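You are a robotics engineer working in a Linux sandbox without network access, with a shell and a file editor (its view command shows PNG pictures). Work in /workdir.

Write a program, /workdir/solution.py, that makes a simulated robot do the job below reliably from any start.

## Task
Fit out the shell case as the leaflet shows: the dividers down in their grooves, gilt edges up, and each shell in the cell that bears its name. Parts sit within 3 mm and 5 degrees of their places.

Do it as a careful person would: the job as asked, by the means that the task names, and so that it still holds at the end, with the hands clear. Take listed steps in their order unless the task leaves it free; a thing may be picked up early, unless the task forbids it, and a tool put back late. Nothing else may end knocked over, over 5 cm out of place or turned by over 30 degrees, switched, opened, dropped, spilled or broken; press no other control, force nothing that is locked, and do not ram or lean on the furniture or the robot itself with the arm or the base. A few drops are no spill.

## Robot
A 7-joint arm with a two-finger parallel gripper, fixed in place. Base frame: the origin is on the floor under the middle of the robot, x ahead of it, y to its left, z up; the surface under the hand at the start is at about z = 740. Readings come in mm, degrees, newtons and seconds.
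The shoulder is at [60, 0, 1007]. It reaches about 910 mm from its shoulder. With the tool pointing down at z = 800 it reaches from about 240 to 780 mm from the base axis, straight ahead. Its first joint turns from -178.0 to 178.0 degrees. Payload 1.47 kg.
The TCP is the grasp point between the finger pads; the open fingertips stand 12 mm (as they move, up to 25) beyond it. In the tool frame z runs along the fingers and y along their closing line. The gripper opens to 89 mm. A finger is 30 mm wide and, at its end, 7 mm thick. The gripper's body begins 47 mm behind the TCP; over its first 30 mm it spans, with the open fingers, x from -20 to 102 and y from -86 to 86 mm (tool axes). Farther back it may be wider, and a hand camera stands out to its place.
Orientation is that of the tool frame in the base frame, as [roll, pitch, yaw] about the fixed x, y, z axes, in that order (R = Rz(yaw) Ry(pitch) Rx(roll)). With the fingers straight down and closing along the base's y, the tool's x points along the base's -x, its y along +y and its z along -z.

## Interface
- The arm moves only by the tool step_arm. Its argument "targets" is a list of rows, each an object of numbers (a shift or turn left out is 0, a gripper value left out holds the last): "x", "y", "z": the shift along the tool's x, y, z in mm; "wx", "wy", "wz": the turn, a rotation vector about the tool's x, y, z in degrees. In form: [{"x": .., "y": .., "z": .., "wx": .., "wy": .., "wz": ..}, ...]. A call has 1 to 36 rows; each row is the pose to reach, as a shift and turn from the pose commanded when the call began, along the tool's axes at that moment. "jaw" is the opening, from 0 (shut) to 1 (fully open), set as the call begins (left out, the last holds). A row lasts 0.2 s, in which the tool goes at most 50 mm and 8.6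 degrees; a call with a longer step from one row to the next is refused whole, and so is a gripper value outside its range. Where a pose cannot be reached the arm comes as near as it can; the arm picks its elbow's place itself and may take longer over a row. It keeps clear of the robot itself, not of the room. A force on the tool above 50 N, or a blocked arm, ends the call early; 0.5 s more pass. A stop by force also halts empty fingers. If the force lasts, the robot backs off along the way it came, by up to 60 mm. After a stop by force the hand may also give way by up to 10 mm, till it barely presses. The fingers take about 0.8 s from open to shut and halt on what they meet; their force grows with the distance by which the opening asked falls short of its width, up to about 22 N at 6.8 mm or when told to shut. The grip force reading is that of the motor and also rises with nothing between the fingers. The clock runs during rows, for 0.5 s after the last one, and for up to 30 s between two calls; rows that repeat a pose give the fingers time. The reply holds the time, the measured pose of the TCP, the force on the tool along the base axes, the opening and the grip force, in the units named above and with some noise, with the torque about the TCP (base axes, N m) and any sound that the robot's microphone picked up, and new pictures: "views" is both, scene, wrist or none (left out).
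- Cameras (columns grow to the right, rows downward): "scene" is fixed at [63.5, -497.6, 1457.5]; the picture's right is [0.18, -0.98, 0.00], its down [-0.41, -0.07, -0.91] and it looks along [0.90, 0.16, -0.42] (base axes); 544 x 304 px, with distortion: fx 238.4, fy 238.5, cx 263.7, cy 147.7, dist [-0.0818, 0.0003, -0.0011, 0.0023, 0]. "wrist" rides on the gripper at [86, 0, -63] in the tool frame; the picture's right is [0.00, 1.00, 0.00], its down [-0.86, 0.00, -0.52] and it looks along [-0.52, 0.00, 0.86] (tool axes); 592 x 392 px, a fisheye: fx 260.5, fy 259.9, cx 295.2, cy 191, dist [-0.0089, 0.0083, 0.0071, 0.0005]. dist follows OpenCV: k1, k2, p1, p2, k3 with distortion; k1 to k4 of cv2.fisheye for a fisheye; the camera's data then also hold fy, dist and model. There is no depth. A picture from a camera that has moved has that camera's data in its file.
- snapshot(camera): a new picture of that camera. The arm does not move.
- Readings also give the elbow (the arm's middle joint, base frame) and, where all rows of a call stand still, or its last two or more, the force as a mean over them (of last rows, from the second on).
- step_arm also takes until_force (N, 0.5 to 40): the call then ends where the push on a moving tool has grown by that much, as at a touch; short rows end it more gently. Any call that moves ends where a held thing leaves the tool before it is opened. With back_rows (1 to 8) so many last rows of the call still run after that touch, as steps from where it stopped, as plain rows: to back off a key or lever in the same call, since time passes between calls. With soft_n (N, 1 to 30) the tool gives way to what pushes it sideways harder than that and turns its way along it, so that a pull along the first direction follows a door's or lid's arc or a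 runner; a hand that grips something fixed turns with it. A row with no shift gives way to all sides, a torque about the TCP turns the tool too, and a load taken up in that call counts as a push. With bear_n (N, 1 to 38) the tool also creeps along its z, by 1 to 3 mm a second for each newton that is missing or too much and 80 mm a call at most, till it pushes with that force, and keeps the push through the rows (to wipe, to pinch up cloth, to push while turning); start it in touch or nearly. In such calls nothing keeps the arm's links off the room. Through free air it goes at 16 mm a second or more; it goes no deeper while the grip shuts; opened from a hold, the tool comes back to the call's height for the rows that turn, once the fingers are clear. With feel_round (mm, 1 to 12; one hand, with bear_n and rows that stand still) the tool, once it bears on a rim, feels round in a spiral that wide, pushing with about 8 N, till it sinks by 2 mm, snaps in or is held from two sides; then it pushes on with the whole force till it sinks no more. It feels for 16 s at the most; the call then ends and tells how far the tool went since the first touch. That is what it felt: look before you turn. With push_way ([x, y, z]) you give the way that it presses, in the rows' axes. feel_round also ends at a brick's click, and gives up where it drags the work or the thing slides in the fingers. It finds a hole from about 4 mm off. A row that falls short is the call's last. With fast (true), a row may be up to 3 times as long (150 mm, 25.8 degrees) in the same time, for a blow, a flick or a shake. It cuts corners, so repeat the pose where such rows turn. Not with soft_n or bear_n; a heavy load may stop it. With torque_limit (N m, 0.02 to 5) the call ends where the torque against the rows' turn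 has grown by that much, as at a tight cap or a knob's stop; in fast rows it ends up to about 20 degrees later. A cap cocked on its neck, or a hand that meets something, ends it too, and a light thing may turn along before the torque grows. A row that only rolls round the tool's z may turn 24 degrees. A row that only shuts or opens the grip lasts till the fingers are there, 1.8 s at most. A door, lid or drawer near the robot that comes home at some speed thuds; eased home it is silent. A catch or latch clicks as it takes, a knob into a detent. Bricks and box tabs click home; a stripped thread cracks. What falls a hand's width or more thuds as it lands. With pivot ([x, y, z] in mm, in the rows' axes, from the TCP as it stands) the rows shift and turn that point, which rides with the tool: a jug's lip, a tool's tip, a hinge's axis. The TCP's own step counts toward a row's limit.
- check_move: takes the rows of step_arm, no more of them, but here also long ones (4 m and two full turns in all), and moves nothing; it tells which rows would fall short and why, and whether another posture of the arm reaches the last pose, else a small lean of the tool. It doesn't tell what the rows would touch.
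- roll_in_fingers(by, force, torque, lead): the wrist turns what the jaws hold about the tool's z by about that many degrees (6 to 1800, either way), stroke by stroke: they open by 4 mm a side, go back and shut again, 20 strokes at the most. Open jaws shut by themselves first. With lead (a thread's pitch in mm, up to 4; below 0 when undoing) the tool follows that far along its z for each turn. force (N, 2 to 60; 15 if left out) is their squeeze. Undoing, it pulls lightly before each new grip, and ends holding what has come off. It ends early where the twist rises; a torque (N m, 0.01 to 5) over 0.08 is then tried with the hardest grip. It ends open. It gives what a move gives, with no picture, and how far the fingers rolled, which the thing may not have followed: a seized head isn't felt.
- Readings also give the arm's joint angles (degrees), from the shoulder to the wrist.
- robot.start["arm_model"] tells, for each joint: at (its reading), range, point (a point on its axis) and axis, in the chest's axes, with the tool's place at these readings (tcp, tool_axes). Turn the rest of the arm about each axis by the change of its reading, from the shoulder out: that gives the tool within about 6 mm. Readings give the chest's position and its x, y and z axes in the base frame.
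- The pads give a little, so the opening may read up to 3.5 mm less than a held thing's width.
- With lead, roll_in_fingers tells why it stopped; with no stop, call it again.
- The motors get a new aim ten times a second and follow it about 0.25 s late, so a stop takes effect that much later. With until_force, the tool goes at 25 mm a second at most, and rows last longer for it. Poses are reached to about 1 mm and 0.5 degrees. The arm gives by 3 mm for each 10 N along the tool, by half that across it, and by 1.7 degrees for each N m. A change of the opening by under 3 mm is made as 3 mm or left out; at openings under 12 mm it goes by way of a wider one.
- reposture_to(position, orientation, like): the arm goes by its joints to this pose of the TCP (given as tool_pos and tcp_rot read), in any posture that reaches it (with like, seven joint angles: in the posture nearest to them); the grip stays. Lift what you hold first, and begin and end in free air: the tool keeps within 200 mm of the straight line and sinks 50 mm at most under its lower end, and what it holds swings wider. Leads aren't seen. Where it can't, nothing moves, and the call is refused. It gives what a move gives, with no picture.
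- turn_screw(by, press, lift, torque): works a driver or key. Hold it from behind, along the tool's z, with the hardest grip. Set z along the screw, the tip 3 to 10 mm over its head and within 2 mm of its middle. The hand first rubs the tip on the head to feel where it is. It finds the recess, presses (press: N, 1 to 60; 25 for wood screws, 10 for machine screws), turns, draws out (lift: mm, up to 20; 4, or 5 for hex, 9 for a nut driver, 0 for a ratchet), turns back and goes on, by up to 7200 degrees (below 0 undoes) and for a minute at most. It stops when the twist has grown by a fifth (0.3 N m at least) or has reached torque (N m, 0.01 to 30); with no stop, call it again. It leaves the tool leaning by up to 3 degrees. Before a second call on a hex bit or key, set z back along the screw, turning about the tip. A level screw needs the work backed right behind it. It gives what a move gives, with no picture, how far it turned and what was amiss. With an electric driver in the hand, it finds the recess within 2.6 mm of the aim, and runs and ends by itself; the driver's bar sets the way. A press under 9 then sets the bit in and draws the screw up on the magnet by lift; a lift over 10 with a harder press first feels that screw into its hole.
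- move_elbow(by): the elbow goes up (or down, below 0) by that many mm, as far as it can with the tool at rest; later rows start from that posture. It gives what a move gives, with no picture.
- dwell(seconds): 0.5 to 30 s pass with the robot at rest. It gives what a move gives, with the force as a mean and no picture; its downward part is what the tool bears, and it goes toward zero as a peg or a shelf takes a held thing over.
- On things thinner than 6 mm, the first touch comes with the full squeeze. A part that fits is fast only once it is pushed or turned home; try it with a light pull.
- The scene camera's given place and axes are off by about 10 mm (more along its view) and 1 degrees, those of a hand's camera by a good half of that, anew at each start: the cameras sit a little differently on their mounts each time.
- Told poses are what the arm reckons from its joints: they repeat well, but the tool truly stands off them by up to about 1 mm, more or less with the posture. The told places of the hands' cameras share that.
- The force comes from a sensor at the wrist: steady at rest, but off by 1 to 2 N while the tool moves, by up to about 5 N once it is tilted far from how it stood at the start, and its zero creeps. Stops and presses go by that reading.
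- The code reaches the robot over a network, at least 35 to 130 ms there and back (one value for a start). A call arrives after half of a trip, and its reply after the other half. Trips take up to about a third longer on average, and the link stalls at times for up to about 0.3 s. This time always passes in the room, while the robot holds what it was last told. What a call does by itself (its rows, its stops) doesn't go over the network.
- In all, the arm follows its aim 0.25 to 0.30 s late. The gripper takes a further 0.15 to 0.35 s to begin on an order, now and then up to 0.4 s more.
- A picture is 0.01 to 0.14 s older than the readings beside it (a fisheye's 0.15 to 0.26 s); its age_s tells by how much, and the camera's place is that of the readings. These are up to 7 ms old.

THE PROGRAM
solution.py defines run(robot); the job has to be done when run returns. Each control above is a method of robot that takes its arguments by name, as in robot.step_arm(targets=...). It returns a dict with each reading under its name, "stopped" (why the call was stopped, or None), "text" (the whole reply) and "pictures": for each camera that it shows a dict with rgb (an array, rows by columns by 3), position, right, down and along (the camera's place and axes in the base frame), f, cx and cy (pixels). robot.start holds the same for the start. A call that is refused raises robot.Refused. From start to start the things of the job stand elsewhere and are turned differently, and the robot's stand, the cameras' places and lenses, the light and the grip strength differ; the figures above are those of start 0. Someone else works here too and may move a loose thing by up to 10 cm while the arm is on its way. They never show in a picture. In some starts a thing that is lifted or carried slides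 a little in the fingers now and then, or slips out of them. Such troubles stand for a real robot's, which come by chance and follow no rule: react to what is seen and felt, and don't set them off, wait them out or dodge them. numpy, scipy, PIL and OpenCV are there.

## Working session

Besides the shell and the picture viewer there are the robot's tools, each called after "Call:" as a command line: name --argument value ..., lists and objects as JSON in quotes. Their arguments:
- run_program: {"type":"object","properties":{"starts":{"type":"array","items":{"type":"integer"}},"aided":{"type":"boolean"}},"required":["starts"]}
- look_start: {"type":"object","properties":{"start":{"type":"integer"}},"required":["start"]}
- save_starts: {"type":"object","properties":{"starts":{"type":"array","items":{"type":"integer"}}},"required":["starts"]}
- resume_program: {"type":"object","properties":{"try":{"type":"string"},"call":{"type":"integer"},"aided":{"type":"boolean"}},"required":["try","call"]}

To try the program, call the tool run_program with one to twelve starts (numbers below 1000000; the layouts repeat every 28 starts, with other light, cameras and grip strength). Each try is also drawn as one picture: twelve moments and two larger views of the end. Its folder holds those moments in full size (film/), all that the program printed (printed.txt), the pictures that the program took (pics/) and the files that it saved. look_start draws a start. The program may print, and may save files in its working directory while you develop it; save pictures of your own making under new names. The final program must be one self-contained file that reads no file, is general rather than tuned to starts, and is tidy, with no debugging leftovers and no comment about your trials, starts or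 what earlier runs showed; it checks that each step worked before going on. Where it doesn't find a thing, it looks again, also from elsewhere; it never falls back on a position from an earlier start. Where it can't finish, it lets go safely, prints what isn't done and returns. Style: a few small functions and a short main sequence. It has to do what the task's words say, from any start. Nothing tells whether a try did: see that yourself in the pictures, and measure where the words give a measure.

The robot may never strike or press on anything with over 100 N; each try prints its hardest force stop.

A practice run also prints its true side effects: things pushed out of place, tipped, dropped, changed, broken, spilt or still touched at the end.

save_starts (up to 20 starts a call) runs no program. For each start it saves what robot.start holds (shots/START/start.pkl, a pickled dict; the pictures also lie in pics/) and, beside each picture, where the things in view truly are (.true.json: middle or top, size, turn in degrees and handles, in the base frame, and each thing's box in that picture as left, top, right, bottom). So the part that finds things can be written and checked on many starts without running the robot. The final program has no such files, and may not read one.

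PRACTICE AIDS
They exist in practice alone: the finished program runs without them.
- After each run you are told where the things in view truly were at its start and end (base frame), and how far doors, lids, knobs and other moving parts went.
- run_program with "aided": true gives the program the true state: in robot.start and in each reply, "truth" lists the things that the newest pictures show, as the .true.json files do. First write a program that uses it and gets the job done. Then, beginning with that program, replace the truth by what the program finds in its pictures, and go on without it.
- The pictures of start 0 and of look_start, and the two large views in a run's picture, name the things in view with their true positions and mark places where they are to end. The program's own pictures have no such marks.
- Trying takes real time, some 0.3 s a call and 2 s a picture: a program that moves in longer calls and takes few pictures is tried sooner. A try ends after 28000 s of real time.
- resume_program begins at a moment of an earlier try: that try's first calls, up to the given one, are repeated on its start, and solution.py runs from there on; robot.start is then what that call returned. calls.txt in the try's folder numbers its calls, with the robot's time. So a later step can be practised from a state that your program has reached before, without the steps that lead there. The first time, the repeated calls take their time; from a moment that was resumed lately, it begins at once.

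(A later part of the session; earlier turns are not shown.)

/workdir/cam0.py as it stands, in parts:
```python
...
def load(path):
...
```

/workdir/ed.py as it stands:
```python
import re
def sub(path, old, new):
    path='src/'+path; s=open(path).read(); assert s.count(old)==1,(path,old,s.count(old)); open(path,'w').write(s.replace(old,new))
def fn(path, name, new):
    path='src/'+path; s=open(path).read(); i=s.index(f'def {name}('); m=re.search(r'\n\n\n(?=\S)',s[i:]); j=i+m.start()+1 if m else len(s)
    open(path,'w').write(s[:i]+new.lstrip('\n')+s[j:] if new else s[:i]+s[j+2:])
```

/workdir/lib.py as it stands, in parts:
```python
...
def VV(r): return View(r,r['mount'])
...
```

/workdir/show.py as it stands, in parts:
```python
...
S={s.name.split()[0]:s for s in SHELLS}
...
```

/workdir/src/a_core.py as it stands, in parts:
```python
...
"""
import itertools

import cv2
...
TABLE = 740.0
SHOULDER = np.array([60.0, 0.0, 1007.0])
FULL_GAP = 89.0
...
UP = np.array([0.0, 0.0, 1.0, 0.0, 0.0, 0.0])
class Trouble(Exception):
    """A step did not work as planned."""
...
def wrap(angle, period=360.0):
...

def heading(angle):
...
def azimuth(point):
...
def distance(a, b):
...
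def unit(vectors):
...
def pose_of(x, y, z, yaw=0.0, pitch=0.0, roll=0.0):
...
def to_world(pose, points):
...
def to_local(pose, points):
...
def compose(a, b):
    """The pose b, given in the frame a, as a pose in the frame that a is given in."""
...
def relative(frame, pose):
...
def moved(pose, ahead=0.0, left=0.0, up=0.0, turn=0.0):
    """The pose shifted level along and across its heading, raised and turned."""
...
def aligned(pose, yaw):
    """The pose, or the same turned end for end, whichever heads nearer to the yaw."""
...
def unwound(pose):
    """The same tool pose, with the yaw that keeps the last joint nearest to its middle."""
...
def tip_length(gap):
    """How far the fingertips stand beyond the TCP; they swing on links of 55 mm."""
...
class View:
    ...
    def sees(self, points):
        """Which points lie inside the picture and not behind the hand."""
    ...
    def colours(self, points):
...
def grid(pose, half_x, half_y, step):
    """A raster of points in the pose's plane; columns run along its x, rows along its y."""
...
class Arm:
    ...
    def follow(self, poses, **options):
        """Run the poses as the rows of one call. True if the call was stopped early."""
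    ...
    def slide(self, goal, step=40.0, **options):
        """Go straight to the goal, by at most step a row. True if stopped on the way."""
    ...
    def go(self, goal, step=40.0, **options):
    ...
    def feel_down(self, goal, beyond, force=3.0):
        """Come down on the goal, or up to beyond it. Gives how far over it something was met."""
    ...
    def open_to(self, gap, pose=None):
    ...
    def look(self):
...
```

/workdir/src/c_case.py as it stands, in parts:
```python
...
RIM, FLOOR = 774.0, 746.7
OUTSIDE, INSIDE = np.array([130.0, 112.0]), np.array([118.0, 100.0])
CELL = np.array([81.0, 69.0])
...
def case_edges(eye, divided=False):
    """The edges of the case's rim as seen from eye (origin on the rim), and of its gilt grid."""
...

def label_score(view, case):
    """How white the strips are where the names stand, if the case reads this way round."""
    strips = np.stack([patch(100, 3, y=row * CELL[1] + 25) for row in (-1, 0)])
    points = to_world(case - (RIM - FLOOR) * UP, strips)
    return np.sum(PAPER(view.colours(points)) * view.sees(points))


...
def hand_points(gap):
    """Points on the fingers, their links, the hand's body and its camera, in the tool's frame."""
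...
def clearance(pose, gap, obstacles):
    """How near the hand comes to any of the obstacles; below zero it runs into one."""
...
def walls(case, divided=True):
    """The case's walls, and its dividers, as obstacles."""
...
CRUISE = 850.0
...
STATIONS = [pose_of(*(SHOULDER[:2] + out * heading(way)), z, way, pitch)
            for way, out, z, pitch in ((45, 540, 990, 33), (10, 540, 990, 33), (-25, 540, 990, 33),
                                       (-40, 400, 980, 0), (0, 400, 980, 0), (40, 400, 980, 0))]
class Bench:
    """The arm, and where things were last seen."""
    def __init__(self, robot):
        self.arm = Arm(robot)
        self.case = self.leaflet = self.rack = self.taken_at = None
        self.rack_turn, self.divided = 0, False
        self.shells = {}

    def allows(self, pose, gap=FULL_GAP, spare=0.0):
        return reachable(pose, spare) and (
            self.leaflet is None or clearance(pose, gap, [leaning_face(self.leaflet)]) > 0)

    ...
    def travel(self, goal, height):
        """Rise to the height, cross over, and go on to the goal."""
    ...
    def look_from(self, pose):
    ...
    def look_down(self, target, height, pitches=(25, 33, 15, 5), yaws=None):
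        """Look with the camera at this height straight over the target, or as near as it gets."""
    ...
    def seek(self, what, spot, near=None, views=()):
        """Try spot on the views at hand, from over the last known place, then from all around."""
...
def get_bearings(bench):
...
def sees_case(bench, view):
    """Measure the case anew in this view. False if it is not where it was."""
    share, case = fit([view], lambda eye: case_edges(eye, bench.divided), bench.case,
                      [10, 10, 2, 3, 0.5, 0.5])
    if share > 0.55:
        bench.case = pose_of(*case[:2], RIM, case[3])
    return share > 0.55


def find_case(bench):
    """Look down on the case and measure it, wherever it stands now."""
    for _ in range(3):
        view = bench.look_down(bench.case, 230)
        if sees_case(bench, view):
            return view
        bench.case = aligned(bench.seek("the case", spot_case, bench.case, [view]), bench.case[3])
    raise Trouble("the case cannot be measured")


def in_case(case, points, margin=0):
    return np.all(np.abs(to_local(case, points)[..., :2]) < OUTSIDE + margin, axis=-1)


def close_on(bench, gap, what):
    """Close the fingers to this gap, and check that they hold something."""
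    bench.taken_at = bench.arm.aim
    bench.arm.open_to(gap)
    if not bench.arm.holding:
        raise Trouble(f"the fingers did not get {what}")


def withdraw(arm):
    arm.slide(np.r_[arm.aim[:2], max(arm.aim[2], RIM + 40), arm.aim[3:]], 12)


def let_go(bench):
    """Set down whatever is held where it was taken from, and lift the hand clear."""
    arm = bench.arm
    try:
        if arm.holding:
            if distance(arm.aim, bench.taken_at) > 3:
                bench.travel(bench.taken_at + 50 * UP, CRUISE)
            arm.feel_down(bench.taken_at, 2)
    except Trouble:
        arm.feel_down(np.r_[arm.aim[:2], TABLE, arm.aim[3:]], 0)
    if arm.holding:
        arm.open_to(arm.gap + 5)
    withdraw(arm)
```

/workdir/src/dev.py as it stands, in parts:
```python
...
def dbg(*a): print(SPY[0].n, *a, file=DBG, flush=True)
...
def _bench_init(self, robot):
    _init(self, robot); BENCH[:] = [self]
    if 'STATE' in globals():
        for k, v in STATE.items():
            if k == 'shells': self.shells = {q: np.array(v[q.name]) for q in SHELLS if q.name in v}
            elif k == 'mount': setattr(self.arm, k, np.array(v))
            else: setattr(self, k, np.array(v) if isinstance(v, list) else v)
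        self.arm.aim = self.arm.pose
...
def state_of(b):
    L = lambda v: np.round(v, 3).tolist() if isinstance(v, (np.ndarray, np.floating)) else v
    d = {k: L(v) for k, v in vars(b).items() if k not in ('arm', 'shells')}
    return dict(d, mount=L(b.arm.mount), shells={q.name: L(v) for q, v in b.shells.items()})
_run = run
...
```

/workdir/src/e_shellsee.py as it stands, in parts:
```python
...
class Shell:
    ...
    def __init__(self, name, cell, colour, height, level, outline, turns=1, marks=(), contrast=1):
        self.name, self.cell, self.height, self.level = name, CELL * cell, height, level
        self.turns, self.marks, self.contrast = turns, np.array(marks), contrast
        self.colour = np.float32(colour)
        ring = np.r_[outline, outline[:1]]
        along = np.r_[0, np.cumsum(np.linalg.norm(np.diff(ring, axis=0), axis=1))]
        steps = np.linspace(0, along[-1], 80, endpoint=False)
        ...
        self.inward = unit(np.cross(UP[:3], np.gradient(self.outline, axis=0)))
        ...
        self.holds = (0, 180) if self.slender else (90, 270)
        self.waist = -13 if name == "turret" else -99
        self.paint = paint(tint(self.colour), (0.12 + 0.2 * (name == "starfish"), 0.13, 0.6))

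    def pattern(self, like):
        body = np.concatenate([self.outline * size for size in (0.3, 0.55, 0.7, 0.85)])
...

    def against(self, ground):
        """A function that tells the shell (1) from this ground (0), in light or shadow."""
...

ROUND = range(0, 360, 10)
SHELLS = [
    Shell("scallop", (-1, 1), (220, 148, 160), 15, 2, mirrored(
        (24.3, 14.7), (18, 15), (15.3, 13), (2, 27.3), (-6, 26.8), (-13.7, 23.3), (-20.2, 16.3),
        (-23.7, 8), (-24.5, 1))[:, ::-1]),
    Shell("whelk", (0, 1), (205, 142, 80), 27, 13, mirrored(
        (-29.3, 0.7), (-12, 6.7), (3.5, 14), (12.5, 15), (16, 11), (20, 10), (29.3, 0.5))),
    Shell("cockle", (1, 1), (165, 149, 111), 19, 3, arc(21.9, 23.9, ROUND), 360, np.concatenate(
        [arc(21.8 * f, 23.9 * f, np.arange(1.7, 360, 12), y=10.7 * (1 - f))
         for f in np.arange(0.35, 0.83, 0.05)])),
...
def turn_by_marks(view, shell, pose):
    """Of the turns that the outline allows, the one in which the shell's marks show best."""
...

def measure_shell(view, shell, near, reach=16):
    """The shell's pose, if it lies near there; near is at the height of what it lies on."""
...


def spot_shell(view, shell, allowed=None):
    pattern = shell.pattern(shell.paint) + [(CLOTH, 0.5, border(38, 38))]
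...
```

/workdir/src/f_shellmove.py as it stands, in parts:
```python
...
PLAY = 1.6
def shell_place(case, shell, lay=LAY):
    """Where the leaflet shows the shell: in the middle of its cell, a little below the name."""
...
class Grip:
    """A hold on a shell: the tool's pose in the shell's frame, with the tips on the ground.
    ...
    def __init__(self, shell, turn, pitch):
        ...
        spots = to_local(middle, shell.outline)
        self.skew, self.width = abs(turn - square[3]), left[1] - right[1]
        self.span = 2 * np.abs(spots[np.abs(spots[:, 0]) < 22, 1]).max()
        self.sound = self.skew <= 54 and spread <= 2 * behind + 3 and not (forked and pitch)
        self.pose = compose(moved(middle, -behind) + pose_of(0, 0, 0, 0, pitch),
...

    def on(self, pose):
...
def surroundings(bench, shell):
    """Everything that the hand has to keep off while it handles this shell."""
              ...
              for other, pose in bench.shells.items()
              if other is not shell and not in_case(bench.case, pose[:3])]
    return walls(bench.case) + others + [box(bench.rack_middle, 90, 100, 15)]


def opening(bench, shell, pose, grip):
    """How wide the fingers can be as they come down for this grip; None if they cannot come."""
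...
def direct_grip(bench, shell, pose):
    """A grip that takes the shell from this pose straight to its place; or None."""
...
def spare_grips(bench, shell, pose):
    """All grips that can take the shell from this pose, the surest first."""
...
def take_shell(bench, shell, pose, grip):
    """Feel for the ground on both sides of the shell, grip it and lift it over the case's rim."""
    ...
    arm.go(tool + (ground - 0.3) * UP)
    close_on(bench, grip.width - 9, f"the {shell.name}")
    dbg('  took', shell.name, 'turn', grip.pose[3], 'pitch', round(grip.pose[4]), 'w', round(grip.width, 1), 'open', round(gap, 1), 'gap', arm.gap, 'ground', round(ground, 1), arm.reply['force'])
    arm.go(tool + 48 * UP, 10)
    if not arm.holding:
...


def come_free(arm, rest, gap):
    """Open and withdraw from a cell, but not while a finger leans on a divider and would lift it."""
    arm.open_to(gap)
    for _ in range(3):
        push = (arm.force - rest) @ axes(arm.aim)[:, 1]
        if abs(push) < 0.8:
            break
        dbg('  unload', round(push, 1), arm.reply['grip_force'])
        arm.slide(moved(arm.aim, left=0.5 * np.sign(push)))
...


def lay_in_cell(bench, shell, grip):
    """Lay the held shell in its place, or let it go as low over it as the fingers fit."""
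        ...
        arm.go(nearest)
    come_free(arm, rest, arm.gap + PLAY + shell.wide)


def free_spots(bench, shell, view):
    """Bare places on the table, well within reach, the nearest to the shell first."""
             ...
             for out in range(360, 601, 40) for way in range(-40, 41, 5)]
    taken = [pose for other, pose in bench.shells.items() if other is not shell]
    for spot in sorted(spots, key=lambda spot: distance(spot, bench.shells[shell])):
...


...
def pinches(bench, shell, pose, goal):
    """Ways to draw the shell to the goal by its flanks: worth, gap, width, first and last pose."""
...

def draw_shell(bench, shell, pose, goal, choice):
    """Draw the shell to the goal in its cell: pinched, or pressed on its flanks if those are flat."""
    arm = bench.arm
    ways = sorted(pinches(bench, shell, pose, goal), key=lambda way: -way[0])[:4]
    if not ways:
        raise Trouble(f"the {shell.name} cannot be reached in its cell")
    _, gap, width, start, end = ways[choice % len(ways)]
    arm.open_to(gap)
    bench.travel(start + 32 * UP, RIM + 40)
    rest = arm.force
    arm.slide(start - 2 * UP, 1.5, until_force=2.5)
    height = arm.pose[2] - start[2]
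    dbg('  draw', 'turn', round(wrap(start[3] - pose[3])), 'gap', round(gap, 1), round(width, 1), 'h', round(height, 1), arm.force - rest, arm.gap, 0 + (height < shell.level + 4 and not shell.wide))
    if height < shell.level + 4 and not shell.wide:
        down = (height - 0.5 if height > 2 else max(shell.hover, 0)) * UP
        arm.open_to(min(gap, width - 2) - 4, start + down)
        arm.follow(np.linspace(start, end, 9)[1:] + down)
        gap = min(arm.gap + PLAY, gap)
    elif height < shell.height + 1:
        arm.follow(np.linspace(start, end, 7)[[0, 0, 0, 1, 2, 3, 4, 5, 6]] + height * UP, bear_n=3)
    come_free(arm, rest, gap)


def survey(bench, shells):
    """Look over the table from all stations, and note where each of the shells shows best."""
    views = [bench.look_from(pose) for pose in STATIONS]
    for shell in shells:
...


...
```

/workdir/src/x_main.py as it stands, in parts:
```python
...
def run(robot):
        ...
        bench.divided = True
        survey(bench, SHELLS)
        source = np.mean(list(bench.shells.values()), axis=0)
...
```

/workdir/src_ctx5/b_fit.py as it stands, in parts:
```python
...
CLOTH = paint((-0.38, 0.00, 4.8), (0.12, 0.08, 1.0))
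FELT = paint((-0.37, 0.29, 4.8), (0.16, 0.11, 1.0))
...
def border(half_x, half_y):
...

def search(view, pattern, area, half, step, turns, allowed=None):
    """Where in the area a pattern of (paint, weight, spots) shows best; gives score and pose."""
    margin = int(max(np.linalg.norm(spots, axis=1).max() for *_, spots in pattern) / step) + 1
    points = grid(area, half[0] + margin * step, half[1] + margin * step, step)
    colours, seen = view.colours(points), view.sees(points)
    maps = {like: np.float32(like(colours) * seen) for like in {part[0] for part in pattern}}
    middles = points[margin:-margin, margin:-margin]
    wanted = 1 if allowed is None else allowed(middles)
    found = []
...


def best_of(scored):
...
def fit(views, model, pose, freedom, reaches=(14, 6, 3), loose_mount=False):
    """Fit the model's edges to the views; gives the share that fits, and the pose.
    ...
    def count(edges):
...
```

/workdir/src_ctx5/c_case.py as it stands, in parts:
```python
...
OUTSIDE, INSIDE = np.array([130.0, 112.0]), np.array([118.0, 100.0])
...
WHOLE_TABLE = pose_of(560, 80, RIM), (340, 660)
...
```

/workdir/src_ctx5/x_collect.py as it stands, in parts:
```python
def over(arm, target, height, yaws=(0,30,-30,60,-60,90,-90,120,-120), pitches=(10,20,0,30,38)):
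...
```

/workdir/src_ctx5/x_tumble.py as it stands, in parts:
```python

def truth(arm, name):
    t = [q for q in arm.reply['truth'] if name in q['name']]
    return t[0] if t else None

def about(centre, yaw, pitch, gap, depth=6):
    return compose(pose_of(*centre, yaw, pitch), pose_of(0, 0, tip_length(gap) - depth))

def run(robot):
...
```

```bash
cd /workdir && cp -r src src_ctx6 && python - <<'E'
from ed import *
sub('a_core.py','import itertools\n','import collections\nimport copy\nimport itertools\n')
sub('b_fit.py','''def search(view, pattern, area, half, step, turns, allowed=None):
    """Where in the area a pattern of (paint, weight, spots) shows best; gives score and pose."""
''','''def everywhere(points):
    return True


def search(view, pattern, area, half, step, turns, allowed=everywhere, telling=everywhere):
    """Where in the area a pattern of (paint, weight, spots) shows best; gives score and pose.

    Allowed tells where its middle may lie, and telling which points of the view count.
    """
''')
sub('b_fit.py','colours, seen = view.colours(points), view.sees(points)','colours, seen = view.colours(points), view.sees(points) & telling(points)')
sub('b_fit.py','wanted = 1 if allowed is None else allowed(middles)','wanted = allowed(middles)')
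sub('c_case.py','''        self.shells = {}
''','''        self.shells, self.fallen = {}, set()

    def move_case(self, case):
        """Note a new place of the case, and of the shells that lie in it."""
        for shell, pose in self.shells.items():
            if in_case(self.case, pose[:3]):
                self.shells[shell] = compose(case, relative(self.case, pose))
        self.case = case
''')
sub('c_case.py','bench.case = pose_of(*case[:2], RIM, case[3])','bench.move_case(pose_of(*case[:2], RIM, case[3]))')
sub('c_case.py','bench.case = aligned(bench.seek("the case", spot_case, bench.case, [view]), bench.case[3])','bench.move_case(aligned(bench.seek("the case", spot_case, bench.case, [view]), bench.case[3]))')
sub('c_case.py','''def in_case(case, points, margin=0):
    return np.all(np.abs(to_local(case, points)[..., :2]) < OUTSIDE + margin, axis=-1)


''','')
sub('c_case.py','''def label_score(''','''def in_case(case, points, margin=0):
    return np.all(np.abs(to_local(case, points)[..., :2]) < OUTSIDE + margin, axis=-1)


def cell_middle(case, points):
    """The middle of the nearest cell, in the case's frame."""
    return np.clip(np.rint(to_local(case, points)[..., :2] / CELL), -1, 1) * CELL


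def against_ground(view, case, points):
    """Which points the camera sees against the cloth or a cell's floor, not the case's wood."""
    rays = points - view.position
    ends = [view.position + rays * (z - view.position[2]) / rays[..., 2:] for z in (FLOOR, RIM)]
    middle = cell_middle(case, ends[0])
    in_cell = [np.abs(to_local(case, end)[..., :2] - middle) < CELL / 2 - 4 for end in ends]
    return np.all(in_cell, axis=(0, -1)) | ~(in_case(case, ends[0], 2) | in_case(case, ends[1], 2))


def label_score(''')
sub('e_shellsee.py','''    def pattern(self, like):''','''    def on_its_back(self):
        back = copy.copy(self)
        back.level, back.turns = self.height - 2, 1
        return back

    def pattern(self, like):''')
fn('e_shellsee.py','settle','''
def settle(view, shell, solid, pose, telling):
    """Lay the outline on the edge of the solid patch; gives the share that fits, size and pose."""
    soft = cv2.GaussianBlur(solid(view.colours(grid(pose, 44, 44, 0.5))), (0, 0), 2.6)
    outline = shell.outline[telling(to_world(pose, shell.outline - 2 * shell.inward))]

    def misses(change):
        places = to_world(pose_of(*change[:2], 0, change[2]), outline * (1 + change[3] / 25))
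        return np.r_[ndimage.map_coordinates(soft, (places[:, 1::-1].T + 44) * 2, order=1) - 0.6,
                     change / 50]

    best = optimize.least_squares(misses, np.zeros(4), loss="cauchy", f_scale=0.12)
    share = np.sum(np.abs(best.fun[:-4]) < 0.17) / max(len(outline), 50)
    return share, 1 + best.x[3] / 25, moved(pose, *best.x[:2], turn=best.x[2])
''')
fn('e_shellsee.py','measure_shell','''
def measure_shell(view, shell, near, case):
    """How well the shell's colour and outline show near there, its apparent size and its pose.

    Both near and the pose are at the height of what the shell lies on.
    """
    def telling(points):
        return against_ground(view, case, points)

    score, pose = search(view, shell.pattern(shell.paint), near + shell.level * UP, (16, 16), 2,
                         range(0, 360, 15), telling=telling)
    around = view.colours(grid(pose, 36, 36, 3)).reshape(-1, 3)
    solid = shell.against(np.average(around, axis=0, weights=CLOTH(around) + FELT(around) + 1e-9))
    rims = [(solid, side, shell.outline + 1.5 * side * shell.inward) for side in (1, -1)]
    pose = search(view, shell.pattern(solid) + rims, pose, (10, 10), 0.5, range(0, 360, 4),
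                  telling=telling)[1]
    share, size, pose = settle(view, shell, solid, pose, telling)
    if shell.turns > 1:
        pose = turn_by_marks(view, shell, pose)
    return Sighting(score, share, size, pose - shell.level * UP)
''')
sub('e_shellsee.py','ROUND = range(0, 360, 10)','Sighting = collections.namedtuple("Sighting", "score share size pose")\nROUND = range(0, 360, 10)')
E
cat > t.py <<'E'
from show import *
import pickle,collections
D=pickle.load(open('topviews.pkl','rb'))
out=collections.defaultdict(list)
for run,s,k,n,q,case,r in D:
    v=VV(r); sh=S[n]; inside=bool(case is not None and in_case(case,np.array(q['centre'])))
    if case is None: case=pose_of(0,900,RIM)
    if inside:
        f,c=fit([v],lambda e:case_edges(e,True),case,[10,10,2,3,.5,.5]); c=pose_of(*c[:2],RIM,c[3])
    else: c=case
    near=pose_of(*q['centre'][:2],FLOOR if inside else TABLE)
    m=measure_shell(v,sh,near,c)
    mid=(sh.outline.min(0)+sh.outline.max(0))/2
    e=relative(relative(case,pose_of(*q['centre'],q['yaw'])),relative(c,compose(m.pose,pose_of(*mid))))
    if q['tilt']<5: out[n,inside].append((*m[:3],e[0],e[1],wrap(e[3])))
    else:
        b=measure_shell(v,sh.on_its_back(),near,c)
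        print(run,s,k,n,'in' if inside else '',q['tilt'],np.round(m[:3],2),round(distance(m.pose,q['centre']),1),'back',np.round(b[:3],2),round(distance(b.pose,q['centre']),1))
    if n=='whelk' and not inside and q['tilt']<5: print('   as turret',s,np.round(measure_shell(v,S['turret'],near,c)[:3],2),np.round(m[:3],2))
for k in sorted(out):
    A=np.array(out[k]); print(k,len(A),'score',A[:,0].min().round(2),'share',np.percentile(A[:,1],[0,50]),'size',np.percentile(A[:,2],[0,50,100]).round(3)*100,'err',A[:,3:].mean(0),A[:,3:].std(0))
E
python t.py
```

```text
   as turret 114 [0.41 0.46 0.88] [0.33 0.99 1.  ]
   as turret 116 [0.03 0.14 0.85] [0.68 0.99 1.01]
027 116 733 cowrie in 180 [0.32 0.81 1.18] 2.1 back [0.31 0.84 1.1 ] 1.2
   as turret 120 [0.01 0.48 0.9 ] [0.35 0.95 1.02]
   as turret 121 [0.12 0.45 0.86] [0.69 1.   1.  ]
   as turret 126 [0.02 0.45 0.86] [0.57 1.   1.  ]
027 128 306 cowrie in 117 [0.11 0.59 0.85] 5.9 back [0.1  0.62 0.79] 6.0
   as turret 128 [0.01 0.5  0.58] [0.29 0.91 1.02]
   as turret 129 [0.03 0.45 0.85] [0.67 0.99 1.  ]
026 0 169 whelk  90 [0.61 0.69 0.96] 1.3 back [0.57 0.69 0.88] 1.5
026 0 188 whelk  132 [0.61 0.62 0.95] 0.9 back [0.57 0.6  0.93] 1.1
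026 0 208 whelk  90 [0.65 0.72 0.97] 0.5 back [0.62 0.72 0.89] 0.7
026 0 225 whelk  132 [0.62 0.64 0.97] 0.4 back [0.58 0.62 0.95] 2.4
026 0 245 whelk  132 [0.66 0.62 0.96] 0.5 back [0.6  0.65 0.94] 1.6
   as turret 0 [0.26 0.49 0.85] [0.55 1.   0.99]
026 0 333 urchin  180 [0.87 1.   1.12] 0.6 back [0.91 1.   1.03] 0.3
026 0 350 urchin  180 [0.85 1.   1.12] 0.6 back [0.88 1.   1.04] 0.3
026 0 388 urchin  180 [0.87 1.   1.12] 0.5 back [0.89 1.   1.04] 0.3
026 0 419 olive  90 [0.6  0.92 0.99] 0.6 back [0.58 0.92 0.94] 0.7
026 0 438 olive  56 [0.55 0.92 1.  ] 0.6 back [0.53 0.94 0.95] 0.8
026 0 457 olive  135 [0.53 0.9  1.  ] 0.9 back [0.52 0.9  0.94] 0.9
026 0 516 olive  178 [0.54 0.96 0.99] 0.2 back [0.49 0.96 0.93] 0.2
026 0 564 moon  159 [0.8  0.88 1.1 ] 3.4 back [0.81 0.95 1.01] 3.4
026 0 641 moon  180 [0.69 1.   1.14] 0.9 back [0.73 1.   1.04] 0.4
026 0 668 turret  90 [0.62 0.74 0.97] 0.9 back [0.61 0.74 0.92] 0.8
026 0 687 turret  90 [0.69 0.76 0.98] 0.5 back [0.66 0.76 0.93] 0.6
026 0 708 turret  134 [0.77 0.66 0.96] 1.0 back [0.74 0.66 0.92] 0.8
026 0 725 turret  90 [0.77 0.74 0.97] 0.3 back [0.73 0.75 0.92] 0.4
026 0 744 turret  90 [0.76 0.74 0.97] 0.6 back [0.73 0.74 0.92] 0.5
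026 0 899 starfish  157 [0.68 0.65 1.06] 4.2 back [0.66 0.7  1.  ] 4.0
026 0 914 starfish  157 [0.63 0.65 1.07] 4.6 back [0.61 0.66 1.  ] 4.3
('cockle', False) 8 score 0.71 share [1. 1.] size [ 98.7  99.4 100.4] err [-0.05 -0.05  1.21] [0.45 0.63 0.51]
('cockle', True) 7 score 0.35 share [0.78 0.85] size [ 98.6  99.3 100.1] err [-0.64  0.4   0.2 ] [0.61 0.24 0.39]
('cowrie', False) 8 score 0.36 share [0.91 0.99] size [ 96.6  98.1 100.5] err [-0.13  0.09  0.16] [0.77 0.81 0.93]
('cowrie', True) 15 score 0.26 share [0.79 0.96] size [95.4 97.  98. ] err [-0.39 -0.19  0.52] [0.43 0.74 0.84]
('moon', False) 13 score 0.63 share [0.85 0.91] size [96.4 97.7 99. ] err [-0.04  0.25 -0.64] [0.57 0.66 1.6 ]
('moon', True) 7 score 0.49 share [0.75 0.91] size [93.9 96.2 97.6] err [-0.21  0.49 -0.2 ] [0.6  0.44 0.36]
('olive', False) 9 score 0.47 share [0.94 0.97] size [ 98.2  99.5 101.2] err [-0.39  0.31  0.27] [0.39 0.59 0.48]
('olive', True) 7 score 0.38 share [0.96 0.99] size [95.9 98.6 99.3] err [-0.82  0.53  0.45] [0.56 0.53 0.54]
('scallop', False) 10 score 0.5 share [0.94 0.96] size [100.5 101.3 102. ] err [0.03 0.13 0.13] [0.52 0.67 0.46]
('scallop', True) 10 score 0.23 share [0.83 0.88] size [100.5 101.3 102. ] err [-0.39  0.16  0.06] [0.61 0.56 0.55]
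('starfish', False) 10 score 0.39 share [0.93 0.94] size [101.7 102.9 104.3] err [ 0.26 -0.05  0.06] [0.64 0.62 0.33]
('starfish', True) 10 score 0.25 share [0.85 0.89] size [100.3 101.5 102.4] err [-0.32 -0.03  0.11] [0.3  0.41 0.46]
('turret', False) 8 score 0.5 share [0.96 0.99] size [ 97.7  98.8 101.7] err [0.48 0.08 0.26] [0.53 0.55 0.49]
('turret', True) 11 score 0.48 share [0.99 1.  ] size [96.5 97.9 99.1] err [ 0.56 -0.35  0.36] [0.46 0.57 0.37]
('urchin', False) 11 score 0.53 share [1. 1.] size [97.6 98.8 99.8] err [-0.41 -0.02 -0.13] [0.61 0.4  0.5 ]
('urchin', True) 7 score 0.48 share [0.86 0.89] size [97.1 97.8 98.2] err [-0.38  0.27  0.09] [0.42 0.44 0.43]
('whelk', False) 8 score 0.29 share [0.91 0.99] size [ 98.9 100.3 101.7] err [-0.3   0.15  0.38] [0.35 0.59 0.64]
('whelk', True) 7 score 0.46 share [0.91 0.97] size [ 99.7 100.9 101.7] err [-0.91 -0.16  0.5 ] [0.29 0.52 0.15]
```

```bash
cd /workdir && python - <<'E'
from ed import *
sub('e_shellsee.py','np.arange(1.7, 360, 12), y','np.arange(2.2, 360, 12), y')
sub('e_shellsee.py','back.level, back.turns = self.height - 2, 1','back.level, back.turns = self.height, 1')
sub('e_shellsee.py','''        self.waist = -13 if name == "turret" else -99
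''','''        self.waist = -13 if name == "turret" else -99
        self.rolls = name in ("whelk", "turret", "olive")
''')
fn('e_shellsee.py','spot_shell','''
def spot_shell(view, shell, case, shunned):
    """Where the shell's colour shows best, on the cloth or in the case, away from shunned places."""
    def best_in(area, half, inside, extra):
        def allowed(points):
            apart = [np.hypot(*np.moveaxis(points - pose[:3], -1, 0)[:2]) > 18 for pose in shunned]
            return np.all([in_case(case, points) == inside, *apart], axis=0)

        return search(view, shell.pattern(shell.paint) + extra, area - 20 * UP, half, 3,
                      range(0, 360 // shell.turns, 20), allowed,
                      lambda points: against_ground(view, case, points))

    outside, spot = best_in(*WHOLE_TABLE, False, [(CLOTH, 0.5, border(38, 38))])
    return best_of([(outside - 0.45, spot), best_in(case, INSIDE, True, [])])
''')
s=open('src/f_shellmove.py').read()
s=s[:s.index('def survey(')].rstrip()+'\n'
open('src/f_shellmove.py','w').write(s)
sub('f_shellmove.py','''        self.skew, self.width = abs(turn - square[3]), left[1] - right[1]
''','''        self.middle, self.skew, self.width = middle, abs(turn - square[3]), left[1] - right[1]
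''')
sub('f_shellmove.py','if other is not shell and not in_case(bench.case, pose[:3])]','if other.name != shell.name and not in_case(bench.case, pose[:3])]')
fn('f_shellmove.py','free_spots','''
def free_spots(bench, shell, near):
    """A few bare places on the table, well within reach, the nearest first."""
    view = bench.look_down(pose_of(*(SHOULDER[:2] + 480 * heading(azimuth(near))), 0), 280)
    spots = [pose_of(*(SHOULDER[:2] + out * heading(way)), TABLE)
             for out in range(360, 601, 40) for way in range(-50, 61, 5)]
    taken = [pose for other, pose in bench.shells.items() if other.name != shell.name]
    found = []
    for spot in sorted(spots, key=lambda spot: distance(spot, near)):
        around = grid(spot, 45, 45, 5)
        if (all(distance(spot, pose) > 80 for pose in taken) and not in_case(bench.case, spot[:3], 70)
                and np.mean(CLOTH(view.colours(around)) * view.sees(around) > 0.3) > 0.97):
            found.append(spot)
    return found[:8]
''')
fn('f_shellmove.py','restage','''
def restage(bench, shell, pose, suits):
    """Lay the shell on a bare place, turned to suit the next step. False if there is no way."""
    grips = spare_grips(bench, shell, pose)
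    first = next(grips, None)
    spots = free_spots(bench, shell, pose) if first else []
    for grip in itertools.chain([first], grips):
        for spot, turn in itertools.product(spots, sorted(range(-180, 180, 30), key=abs)):
            goal = moved(spot, turn=pose[3] + turn)
            square = moved(goal, turn=wrap(grip.pose[3], 180) * shell.slender)
            if opening(bench, shell, goal, grip) and all(
                    suits(bench, shell, moved(square, turn=t)) for t in (-25, 0, 25)):
                take_shell(bench, shell, pose, grip)
                bench.travel(grip.on(goal) + 48 * UP, 0)
                set_down(bench, grip.on(goal))
                return True
    return False


def set_down(bench, tool):
    """Lower what is held till it touches the table, and let it go."""
    arm = bench.arm
    arm.feel_down(tool, 3)
    bench.carried(arm.pose)
    arm.open_to(arm.gap + 8)
    withdraw(arm)
''')
E
grep -n "bench.shells\[shell\]\|taken_at" src/[c-f]*.py
```

```text
src/c_case.py:124:        self.case = self.leaflet = self.rack = self.taken_at = None
src/c_case.py:239:    bench.taken_at = bench.arm.aim
src/c_case.py:254:            if distance(arm.aim, bench.taken_at) > 3:
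src/c_case.py:255:                bench.travel(bench.taken_at + 50 * UP, CRUISE)
src/c_case.py:256:            arm.feel_down(bench.taken_at, 2)
src/d_div.py:124:            bench.rack_turn += bench.arm.aim[3] - bench.taken_at[3]
src/f_shellmove.py:138:    bench.shells[shell] = shell_place(bench.case, shell)
```

```bash
cd /workdir && python - <<'E'
from ed import *
sub('f_shellmove.py','if other.name != shell.name and not in_case','if other is not shell and not in_case')
sub('f_shellmove.py','if other.name != shell.name]','if other is not shell]')
sub('f_shellmove.py','set_down(bench, grip.on(goal))','set_down(bench, grip.on(goal), goal)')
fn('f_shellmove.py','set_down','''
def set_down(bench, tool, place):
    """Lower the held shell till it touches the table, and let it go."""
    arm = bench.arm
    arm.feel_down(tool, 3)
    bench.leave(place)
    arm.open_to(arm.gap + 8)
    withdraw(arm)
''')
sub('f_shellmove.py','    bench.shells[shell] = shell_place(bench.case, shell)\n','')
sub('f_shellmove.py','''    come_free(arm, rest, arm.gap + PLAY + shell.wide)''','''    bench.leave(shell_place(bench.case, shell))
    come_free(arm, rest, arm.gap + PLAY + shell.wide)''')
sub('f_shellmove.py','''    for _ in range(3):
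        bench.travel(grip.on(shell_place(bench.case, shell)) + 42 * UP, 0)
        if sees_case(bench, arm.look()):
            break
''','''    for _ in range(2):
        bench.travel(grip.on(shell_place(bench.case, shell)) + 42 * UP, 0)
        if sees_case(bench, arm.look()):
            break
''')
sub('f_shellmove.py','''    close_on(bench, grip.width - 9, f"the {shell.name}")
''','''    close_on(bench, grip.width - 9, f"the {shell.name}")
    bench.in_hand = shell
''')
sub('c_case.py','self.case = self.leaflet = self.rack = self.taken_at = None','self.case = self.leaflet = self.rack = self.taken_at = self.in_hand = None')
sub('c_case.py','''    def allows(''','''    def leave(self, place):
        """Note where the shell in the hand is left; if it is gone already, it has fallen."""
        if not self.arm.holding:
            self.fallen.add(self.in_hand)
        self.shells[self.in_hand], self.in_hand = place, None

    def allows(''')
sub('c_case.py','''        arm.feel_down(np.r_[arm.aim[:2], TABLE, arm.aim[3:]], 0)
    if arm.holding:''','''        arm.feel_down(np.r_[arm.aim[:2], TABLE, arm.aim[3:]], 0)
    if bench.in_hand:
        bench.leave(pose_of(*arm.pose[:2], TABLE))
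    if arm.holding:''')
fn('f_shellmove.py','draw_shell','''
def draw_shell(bench, shell, pose, goal, choice):
    """Draw the shell to the goal in its cell: pinched, nudged, or pressed on where it is flat."""
    arm = bench.arm
    ways = sorted(pinches(bench, shell, pose, goal), key=lambda way: -way[0])[:4]
    if not ways:
        raise Trouble(f"the {shell.name} cannot be reached in its cell")
    _, gap, width, start, end = ways[choice % len(ways)]
    arm.open_to(gap)
    bench.travel(start + 32 * UP, RIM + 40)
    rest = arm.force
    arm.slide(start - 2 * UP, 1.5, until_force=2.5)
    height = arm.pose[2] - start[2]
    dbg('  draw', 'turn', round(wrap(start[3] - pose[3])), 'gap', round(gap, 1), round(width, 1), 'h', round(height, 1), arm.force - rest, arm.gap, 0 + (height < 8 and not shell.wide))
    if shell.wide or height > 0.75 * shell.height:
        arm.follow(np.linspace(start, end, 7)[[0, 0, 0, 1, 2, 3, 4, 5, 6]] + height * UP, bear_n=3)
    elif height < 8 or shell.rolls:
        down = (height - 0.5 if height > 2 else 0.5) * UP
        arm.open_to(min(gap, width - 2) - 4, start + down)
        arm.follow(np.linspace(start, end, 9)[1:] + down)
        gap = min(arm.gap + PLAY, gap)
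    else:
        end = np.r_[end[:3] + 0.4 * unit(end[:3] - start[:3] + 1e-6), start[3:]]
        arm.follow(np.linspace(start, end, 6)[[0, 1, 2, 3, 4, 5, 5]] + (height + 1) * UP)
    come_free(arm, rest, gap)
''')
E
cat > src/g_fallen.py <<'E'


# ---------------------------------------------------------------- shells that have slipped out

def drag_shell(bench, shell, pose, goal):
    """Feel for the shell's top with shut fingers and, unless it sticks out, drag it to the goal.

    Gives how much higher the top is than that of a shell that lies on the ground.
    """
    arm, twist = bench.arm, wrap(goal[3] - pose[3])
    for turn in sorted(range(-180, 180, 15), key=abs):
        yaw = azimuth(pose) + wrap(bench.case[3] - azimuth(pose), 90) - twist / 2 + turn
        start, end = (pose_of(*place[:2], goal[2] + shell.height + tip_length(0), yaw + angle)
                      for place, angle in ((pose, 0), (goal, twist)))
        if all(bench.allows(tool) and bench.allows(tool + 40 * UP)
               and clearance(tool, 0, walls(bench.case)) > 0 for tool in (start, end)):
            break
    else:
        start, end = (np.r_[tool[:3], yaw + 180 - turn, 0, 0] for tool in (start, end))
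    arm.open_to(0)
    bench.travel(start + 40 * UP, CRUISE)
    arm.slide(start - 4 * UP, 1.5, until_force=2.5)
    raised = arm.pose[2] - start[2]
    dbg('  drag', shell.name, 'raised', round(raised, 1), 'twist', round(twist), 'shift', round(distance(pose, goal), 1))
    if raised < 6:
        arm.follow(np.linspace(start, end, 13)[[0, 0, *range(13)]] + raised * UP, bear_n=3)
        bench.shells[shell] = goal
    withdraw(arm)
    return raised


def roomy_pose(bench, shell, pose):
    """The pose in the middle of the shell's cell that leaves most room for the fingers."""
    middle = compose(bench.case, pose_of(*cell_middle(bench.case, pose[:3]), FLOOR - RIM))
    grips = [grip for grip in (Grip(shell, turn, 0) for turn in range(0, 180, 18))
             if grip.sound and not grip.skew]
    goals = [np.r_[middle[:3], pose[3] + twist, 0, 0] for twist in range(-90, 91, 6)]
    return max(goals, key=lambda goal: -abs(goal[3] - pose[3]) / 90 + min(4, max(
        clearance(grip.on(goal), grip.span, walls(bench.case)) for grip in grips)))


def fish_out(bench, shell, pose, suits):
    """Get the shell out of the case, or at least to where the fingers can get round it."""
    if not restage(bench, shell, pose, suits):
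        raised = drag_shell(bench, shell, pose, roomy_pose(bench, shell, pose))
        if raised >= 6:
            levels = np.arange(raised, raised + shell.height - 3, 3)
            if not any(restage(bench, shell, pose + level * UP, suits) for level in levels):
                raise Trouble(f"there is no way to take hold of the {shell.name}")


def hinged(axis, pitch, gap, back=0.0):
    """The tool pose that leans by the pitch and has its pads, near their tips, on the axis."""
    return compose(axis + pose_of(0, 0, 0, 0, pitch), pose_of(-back, 0, tip_length(gap) - 7))


def fits(bench, shell, tools, gap):
    """Whether the hand can take these poses on the table, and rise from them."""
    obstacles = surroundings(bench, shell)
    return all(bench.allows(tool, gap) and bench.allows(tool + 60 * UP, gap)
               and clearance(tool, gap, obstacles) > 0.5 for tool in tools)


def rim_grip(bench, shell, pose):
    """For a shell on its back: the grip by its rim that leans back, and the tool pose; or None.

    The shell is to stand on the edge behind the fingers, which had best be a broad one.
    """
    def broad(grip):
        spots = to_local(grip.middle, shell.outline)
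        return np.ptp(spots[spots[:, 0] < spots[:, 0].min() + 1, 1])

    grips = [Grip(shell, turn, 0) for turn in range(0, 360, 18)]
    grips = [grip for grip in grips if not grip.skew and grip.square]
    for grip in grips:
        axis = unwound(compose(pose + (shell.height - 2) * UP, grip.middle))
        tool = hinged(axis, -33, grip.width)
        if broad(grip) > 0.7 * max(map(broad, grips)) and fits(bench, shell, [tool], grip.span + 14):
            return grip, tool
    return None


def wall_stand(bench, shell, grip):
    """Where the held shell can stand on edge, its back to the case's wall: the axis of the grip."""
    height = TABLE - to_local(grip.middle, shell.outline)[:, 0].min()
    stands = []
    for turn, along in itertools.product(range(0, 360, 90), (0, 35, -35, 65, -65)):
        facing = np.r_[bench.case[:2], height, bench.case[3] + turn, 0, 0]
        stands.append(unwound(moved(facing, -OUTSIDE[turn % 180 // 90] - shell.height + 2, along)))
    for axis in sorted(stands, key=lambda axis: distance(axis, bench.shells[shell])):
        tools = [hinged(axis, pitch, grip.width, 8) for pitch in (-10, 20, 55)]
        tools += [hinged(moved(axis, -50), pitch, grip.width) for pitch in (-10, 55)]
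        if fits(bench, shell, tools, grip.width + 8) and all(
                distance(moved(axis, -back), pose) > 55 for back in (0, 50)
                for other, pose in bench.shells.items()
                if other is not shell and not in_case(bench.case, pose[:3])):
            return axis
    raise Trouble(f"there is no room to turn the {shell.name} over")


def turn_over(bench, shell, grip, tool):
    """Turn the shell over in two quarter turns; between them it stands on edge against the case."""
    arm = bench.arm
    find_case(bench)
    axis, back = wall_stand(bench, shell, grip), max(20 - shell.height, 0)
    arm.open_to(grip.span + 14)
    bench.travel(tool + 40 * UP, CRUISE)
    if arm.feel_down(tool, 0) > 2:
        raise Trouble(f"the fingers came down on something by the {shell.name}")
    close_on(bench, grip.width - 9, f"the {shell.name}")
    bench.in_hand, width = shell, arm.gap
    stand = hinged(axis, 55, width)
    bench.travel(moved(stand, -8, up=15), CRUISE)
    arm.feel_down(moved(stand, -8), 4, 2.5)
    dbg('  stand', arm.pose - moved(stand, -8), arm.gap)
    stand[2] = arm.pose[2] + 1
    arm.go(moved(stand, -8))
    arm.slide(moved(stand, 2), 1, until_force=2)
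    dbg('  wall', relative(stand * [1, 1, 1, 1, 0, 0], arm.pose)[:3], arm.force)
    axis = axis + np.r_[(arm.pose - hinged(axis, 55, width))[:3], 0, 0, 0] - 0.7 * UP
    bench.leave(np.r_[axis[:2], TABLE, axis[3:]])
    arm.open_to(width + 3, hinged(axis, 55, width))
    PEEK(arm, shell, 'opened')
    arm.follow([hinged(axis, pitch, width, back * (55 - pitch) / 65) for pitch in np.linspace(55, -10, 11)[1:]])
    PEEK(arm, shell, 'swung')
    close_on(bench, grip.width - 9, f"the {shell.name}")
    bench.in_hand = shell
    axis = moved(axis, -50)
    arm.go(moved(arm.aim, -8, up=8))
    arm.go(hinged(axis + 15 * UP, 50, width, back))
    PEEK(arm, shell, 'turned')
    set_down(bench, hinged(axis - 8 * UP, 50, width, back), np.r_[moved(axis, -8)[:2], TABLE, axis[3:]])


def right_shell(bench, shell, seen):
    """Take one step toward having a fallen shell lie on the table, the right way up."""
    pose = seen.pose
    if in_case(bench.case, pose[:3]):
        fish_out(bench, shell, pose, lambda *_: True)
    elif seen.share > 0.6 and seen.size > 0.93 and rim_grip(bench, shell, pose):
        turn_over(bench, shell, *rim_grip(bench, shell, pose))
    elif not restage(bench, shell, pose, rim_grip):
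        raise Trouble(f"there is no way to take hold of the {shell.name}")
E
cat > src/h_place.py <<'E'


# ---------------------------------------------------------------- each shell to its place

def survey(bench):
    """Look over the table from all stations, and note where each of the shells shows best."""
    views = [bench.look_from(pose) for pose in STATIONS]

    def spot(shell):
        return best_of(spot_shell(view, shell, bench.case, list(bench.shells.values())) for view in views)

    for shell in sorted(SHELLS, key=lambda shell: -spot(shell)[0]):
        bench.shells[shell] = spot(shell)[1]


def hiding_places(bench, shell):
    """Where to look for the shell: its last place, then the likeliest nearby, then all over."""
    tried = [pose for other, pose in bench.shells.items() if other is not shell]
    yield bench.shells[shell]
    views = [bench.look_down(bench.shells[shell], 260), find_case(bench)]
    for count in range(5):
        if count == 2:
            views += [bench.look_from(pose) for pose in STATIONS]
        score, spot = best_of(spot_shell(view, shell, bench.case, tried) for view in views)
        dbg('  spot', shell.name, round(score, 2), spot[:2])
        if score > 0.25 or count >= 2:
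            tried.append(spot)
            yield spot
        if count == 3:
            tried = []


def view_shell(bench, shell):
    """Look straight down on the shell's place; gives how it shows, and whether it lies upright."""
    view = bench.look_down(bench.shells[shell], 170)
    if in_case(bench.case, bench.shells[shell][:3]) and not sees_case(bench, view):
        find_case(bench)
        view = bench.look_down(bench.shells[shell], 170)
    near = bench.shells[shell]
    near = pose_of(*near[:2], FLOOR if in_case(bench.case, near[:3]) else TABLE)
    seen = measure_shell(view, shell, near, bench.case)
    dbg(' see', shell.name, np.round(seen[:3], 2).tolist(), seen.pose[:4])
    least = 0.6 if shell not in bench.fallen else 0.85 if shell.rolls else 0.72
    upright = seen.share > least and 0.92 < seen.size < 1.055
    if not upright and not shell.rolls:
        seen = measure_shell(view, shell.on_its_back(), near, bench.case)
        dbg(' back', shell.name, np.round(seen[:3], 2).tolist(), seen.pose[:4])
    return seen, upright


def locate_shell(bench, shell):
    """Find and measure the shell; gives how it shows, and whether it lies upright."""
    bench.arm.open_to(FULL_GAP)
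    last = bench.shells[shell]
    for place in hiding_places(bench, shell):
        for _ in range(2):
            bench.shells[shell] = place
            seen, upright = view_shell(bench, shell)
            centred, place = distance(seen.pose, bench.shells[shell]) < 10, seen.pose
            if centred or seen.score < 0.08:
                break
        if seen.score > 0.15 if upright else seen.score > 0.1 and shell in bench.fallen:
            bench.shells[shell] = seen.pose
            return seen, upright
        bench.shells[shell] = last
    bench.fallen.add(shell)
    raise Trouble(f"the {shell.name} is not to be seen")


def place_shell(bench, shell):
    """Move the shell until it is seen in its place. True if it was there already."""
    draws = 0
    for moves in range(12):
        seen, upright = locate_shell(bench, shell)
        pose, place = seen.pose, shell_place(bench.case, shell)
        shift, twist = distance(pose, place), abs(wrap(pose[3] - place[3]))
        if in_case(bench.case, pose[:3]): dbg('OFF', shell.name, relative(place, pose)[:2], round(wrap(pose[3] - place[3]), 1))
        if not upright:
            right_shell(bench, shell, seen)
        elif shift < 2.1 + 0.08 * draws and twist < 3 + 0.2 * draws:
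            return moves == 0
        elif shift < 25:
            if twist > 3.5 and shell.name == "cowrie":
                place = shell_place(bench.case, shell, 0)
            draw_shell(bench, shell, pose, place, draws // 3)
            draws = min(draws + 1, 6)
        elif grip := direct_grip(bench, shell, pose):
            take_shell(bench, shell, pose, grip)
            lay_in_cell(bench, shell, grip)
        elif in_case(bench.case, pose[:3]):
            fish_out(bench, shell, pose, direct_grip)
        elif not restage(bench, shell, pose, direct_grip):
            raise Trouble(f"there is no way to take hold of the {shell.name}")
    raise Trouble(f"the {shell.name} does not stay in its place")
E
python - <<'E'
from ed import *
sub('f_shellmove.py','''        self.sound = self.skew''','''        self.square = spread < 1.5 and not forked
        self.sound = self.skew''')
sub('x_main.py','survey(bench, SHELLS)','survey(bench)')
sub('dev.py',"            elif k == 'mount'","            elif k == 'fallen': self.fallen = {q for q in SHELLS if q.name in v}\n            elif k == 'in_hand': self.in_hand = next((q for q in SHELLS if q.name == v), None)\n            elif k == 'mount'")
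sub('dev.py',"if k not in ('arm', 'shells')}\n    return dict(d,","if k not in ('arm', 'shells', 'fallen', 'in_hand')}\n    return dict(d, fallen=[q.name for q in b.fallen], in_hand=b.in_hand and b.in_hand.name,")
sub('dev.py',"KNOWN={","""def truth(arm, name):
    return next((q for q in arm.reply.get('truth') or [] if name in q['name']), None)
PEEKING = False
def PEEK(arm, shell, what):
    if PEEKING:
        arm.follow([arm.aim] * 2, views='wrist'); t = truth(arm, shell.name); dbg('  peek', what, t and (t['centre'], t['tilt']), arm.gap)
KNOWN={""")
E
cat > src/x_flip.py <<'E'

def capsize(bench, shell):
    arm = bench.arm
    seen, up = locate_shell(bench, shell); pose = seen.pose
    for again in range(2):
        for turn in range(0, 360, 18):
            grip = Grip(shell, turn, 0)
            if grip.skew or not grip.square: continue
            axis = unwound(compose(pose + 11 * UP, grip.middle))
            a = compose(axis + pose_of(0, 0, 0, 0, -28), pose_of(-7, 0, tip_length(grip.width) - 7))
            a = a + (TABLE - to_world(a, hand_points(grip.width))[:, 2].min()) * UP
            b = hinged(axis + 25 * UP, 58, grip.width)
            if fits(bench, shell, [a + UP, b], grip.span + 10):
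                arm.open_to(grip.span + 10); bench.travel(a + 40 * UP, CRUISE); arm.feel_down(a, 2)
                arm.open_to(grip.width - 9); arm.go(a + 40 * UP, 10); arm.go(b + 10 * UP); arm.feel_down(b, 25)
                arm.open_to(arm.gap + 14); withdraw(arm); bench.fallen.add(shell); bench.shells[shell] = moved(axis, 15)
                return
        restage(bench, shell, pose, rim_grip); pose = locate_shell(bench, shell)[0].pose

def run(robot):
    global PEEKING
    bench = Bench(robot); arm = bench.arm
    if bench.case is None:
        get_bearings(bench); survey(bench)
    PEEKING = True
    for shell in SHELLS:
        if shell.rolls: continue
        try:
            capsize(bench, shell)
            for step in range(4):
                seen, up = locate_shell(bench, shell)
                t = truth(arm, shell.name); dbg('NOTE', shell.name, step, 'upright', up, 'tilt', t and t['tilt'])
                if up: break
                right_shell(bench, shell, seen)
        except Trouble as e:
            dbg('TROUBLE', e); let_go(bench)
E
./build.sh src/x_flip.py
```

```text
(no output)
```

Call:
run_program --starts '[7]' --aided true

```text
start 7: the program crashed; ended at 113 s after 62 calls; force stops 0; side effects: none; picture: runs/029_start7/film.png
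truly, at the start (base frame, mm): shell case middle [605.0, 0.0, 757.0], turned -90.0 degrees; long divider middle [553.0, 331.0, 760.0], turned 8.0 degrees; long divider middle [560.0, 283.0, 760.0], turned 8.0 degrees; short divider middle [567.0, 236.0, 760.0], turned 8.0 degrees; short divider middle [574.0, 188.0, 760.0], turned 8.0 degrees; small scallop shell middle [830.0, -319.0, 747.0], turned -6.0 degrees; small whelk shell middle [630.0, -299.0, 753.0], turned 5.0 degrees; small cockle shell middle [795.0, -186.0, 750.0], turned 119.0 degrees; small cowrie shell middle [399.0, -282.0, 750.0], turned -137.0 degrees; small red starfish middle [679.0, -204.0, 747.0], turned 78.0 degrees; small moon snail shell middle [759.0, -388.0, 750.0], turned -11.0 degrees; small turret shell middle [425.0, -83.0, 749.0], turned -41.0 degrees; small urchin shell middle [562.0, -360.0, 751.0], turned -156.0 degrees; small olive shell middle [772.0, -87.0, 750.0], turned -34.0 degrees
truly, at the end (base frame, mm): shell case middle [605.0, 0.0, 757.0], turned -90.0 degrees; long divider middle [553.0, 331.0, 760.0], turned 8.0 degrees; long divider middle [560.0, 283.0, 760.0], turned 8.0 degrees; short divider middle [567.0, 236.0, 760.0], turned 8.0 degrees; short divider middle [574.0, 188.0, 760.0], turned 8.0 degrees; small scallop shell middle [830.0, -319.0, 747.0], turned -6.0 degrees; small whelk shell middle [630.0, -299.0, 753.0], turned 5.0 degrees; small cockle shell middle [795.0, -186.0, 750.0], turned 119.0 degrees; small cowrie shell middle [399.0, -282.0, 750.0], turned -137.0 degrees; small red starfish middle [679.0, -204.0, 747.0], turned 78.0 degrees; small moon snail shell middle [759.0, -388.0, 750.0], turned -11.0 degrees; small turret shell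 middle [425.0, -83.0, 749.0], turned -41.0 degrees; small urchin shell middle [562.0, -360.0, 751.0], turned -156.0 degrees; small olive shell middle [772.0, -87.0, 750.0], turned -34.0 degrees; teal mug middle [944.0, -536.0, 786.0], turned -110.0 degrees; shell case leaflet middle [955.0, -54.0, 873.0], turned -91.0 degrees
Traceback (most recent call last):
  File "solution.py", line 1636, in run
    _run(Spy(robot))
    ~~~~^^^^^^^^^^^^
  File "solution.py", line 1569, in run
    capsize(bench, shell)
    ~~~~~~~^^^^^^^^^^^^^^
  File "solution.py", line 1553, in capsize
    if fits(bench, shell, [a + UP, b], grip.span + 10):
       ~~~~^^^^^^^^^^^^^^^^^^^^^^^^^^^^^^^^^^^^^^^^^^^
  File "solution.py", line 1362, in fits
    obstacles = surroundings(bench, shell)
  File "solution.py", line 1124, in surroundings
    return walls(bench.case) + others + [box(bench.rack_middle, 90, 100, 15)]
                                             ^^^^^^^^^^^^^^^^^
AttributeError: 'Bench' object has no attribute 'rack_middle'
```

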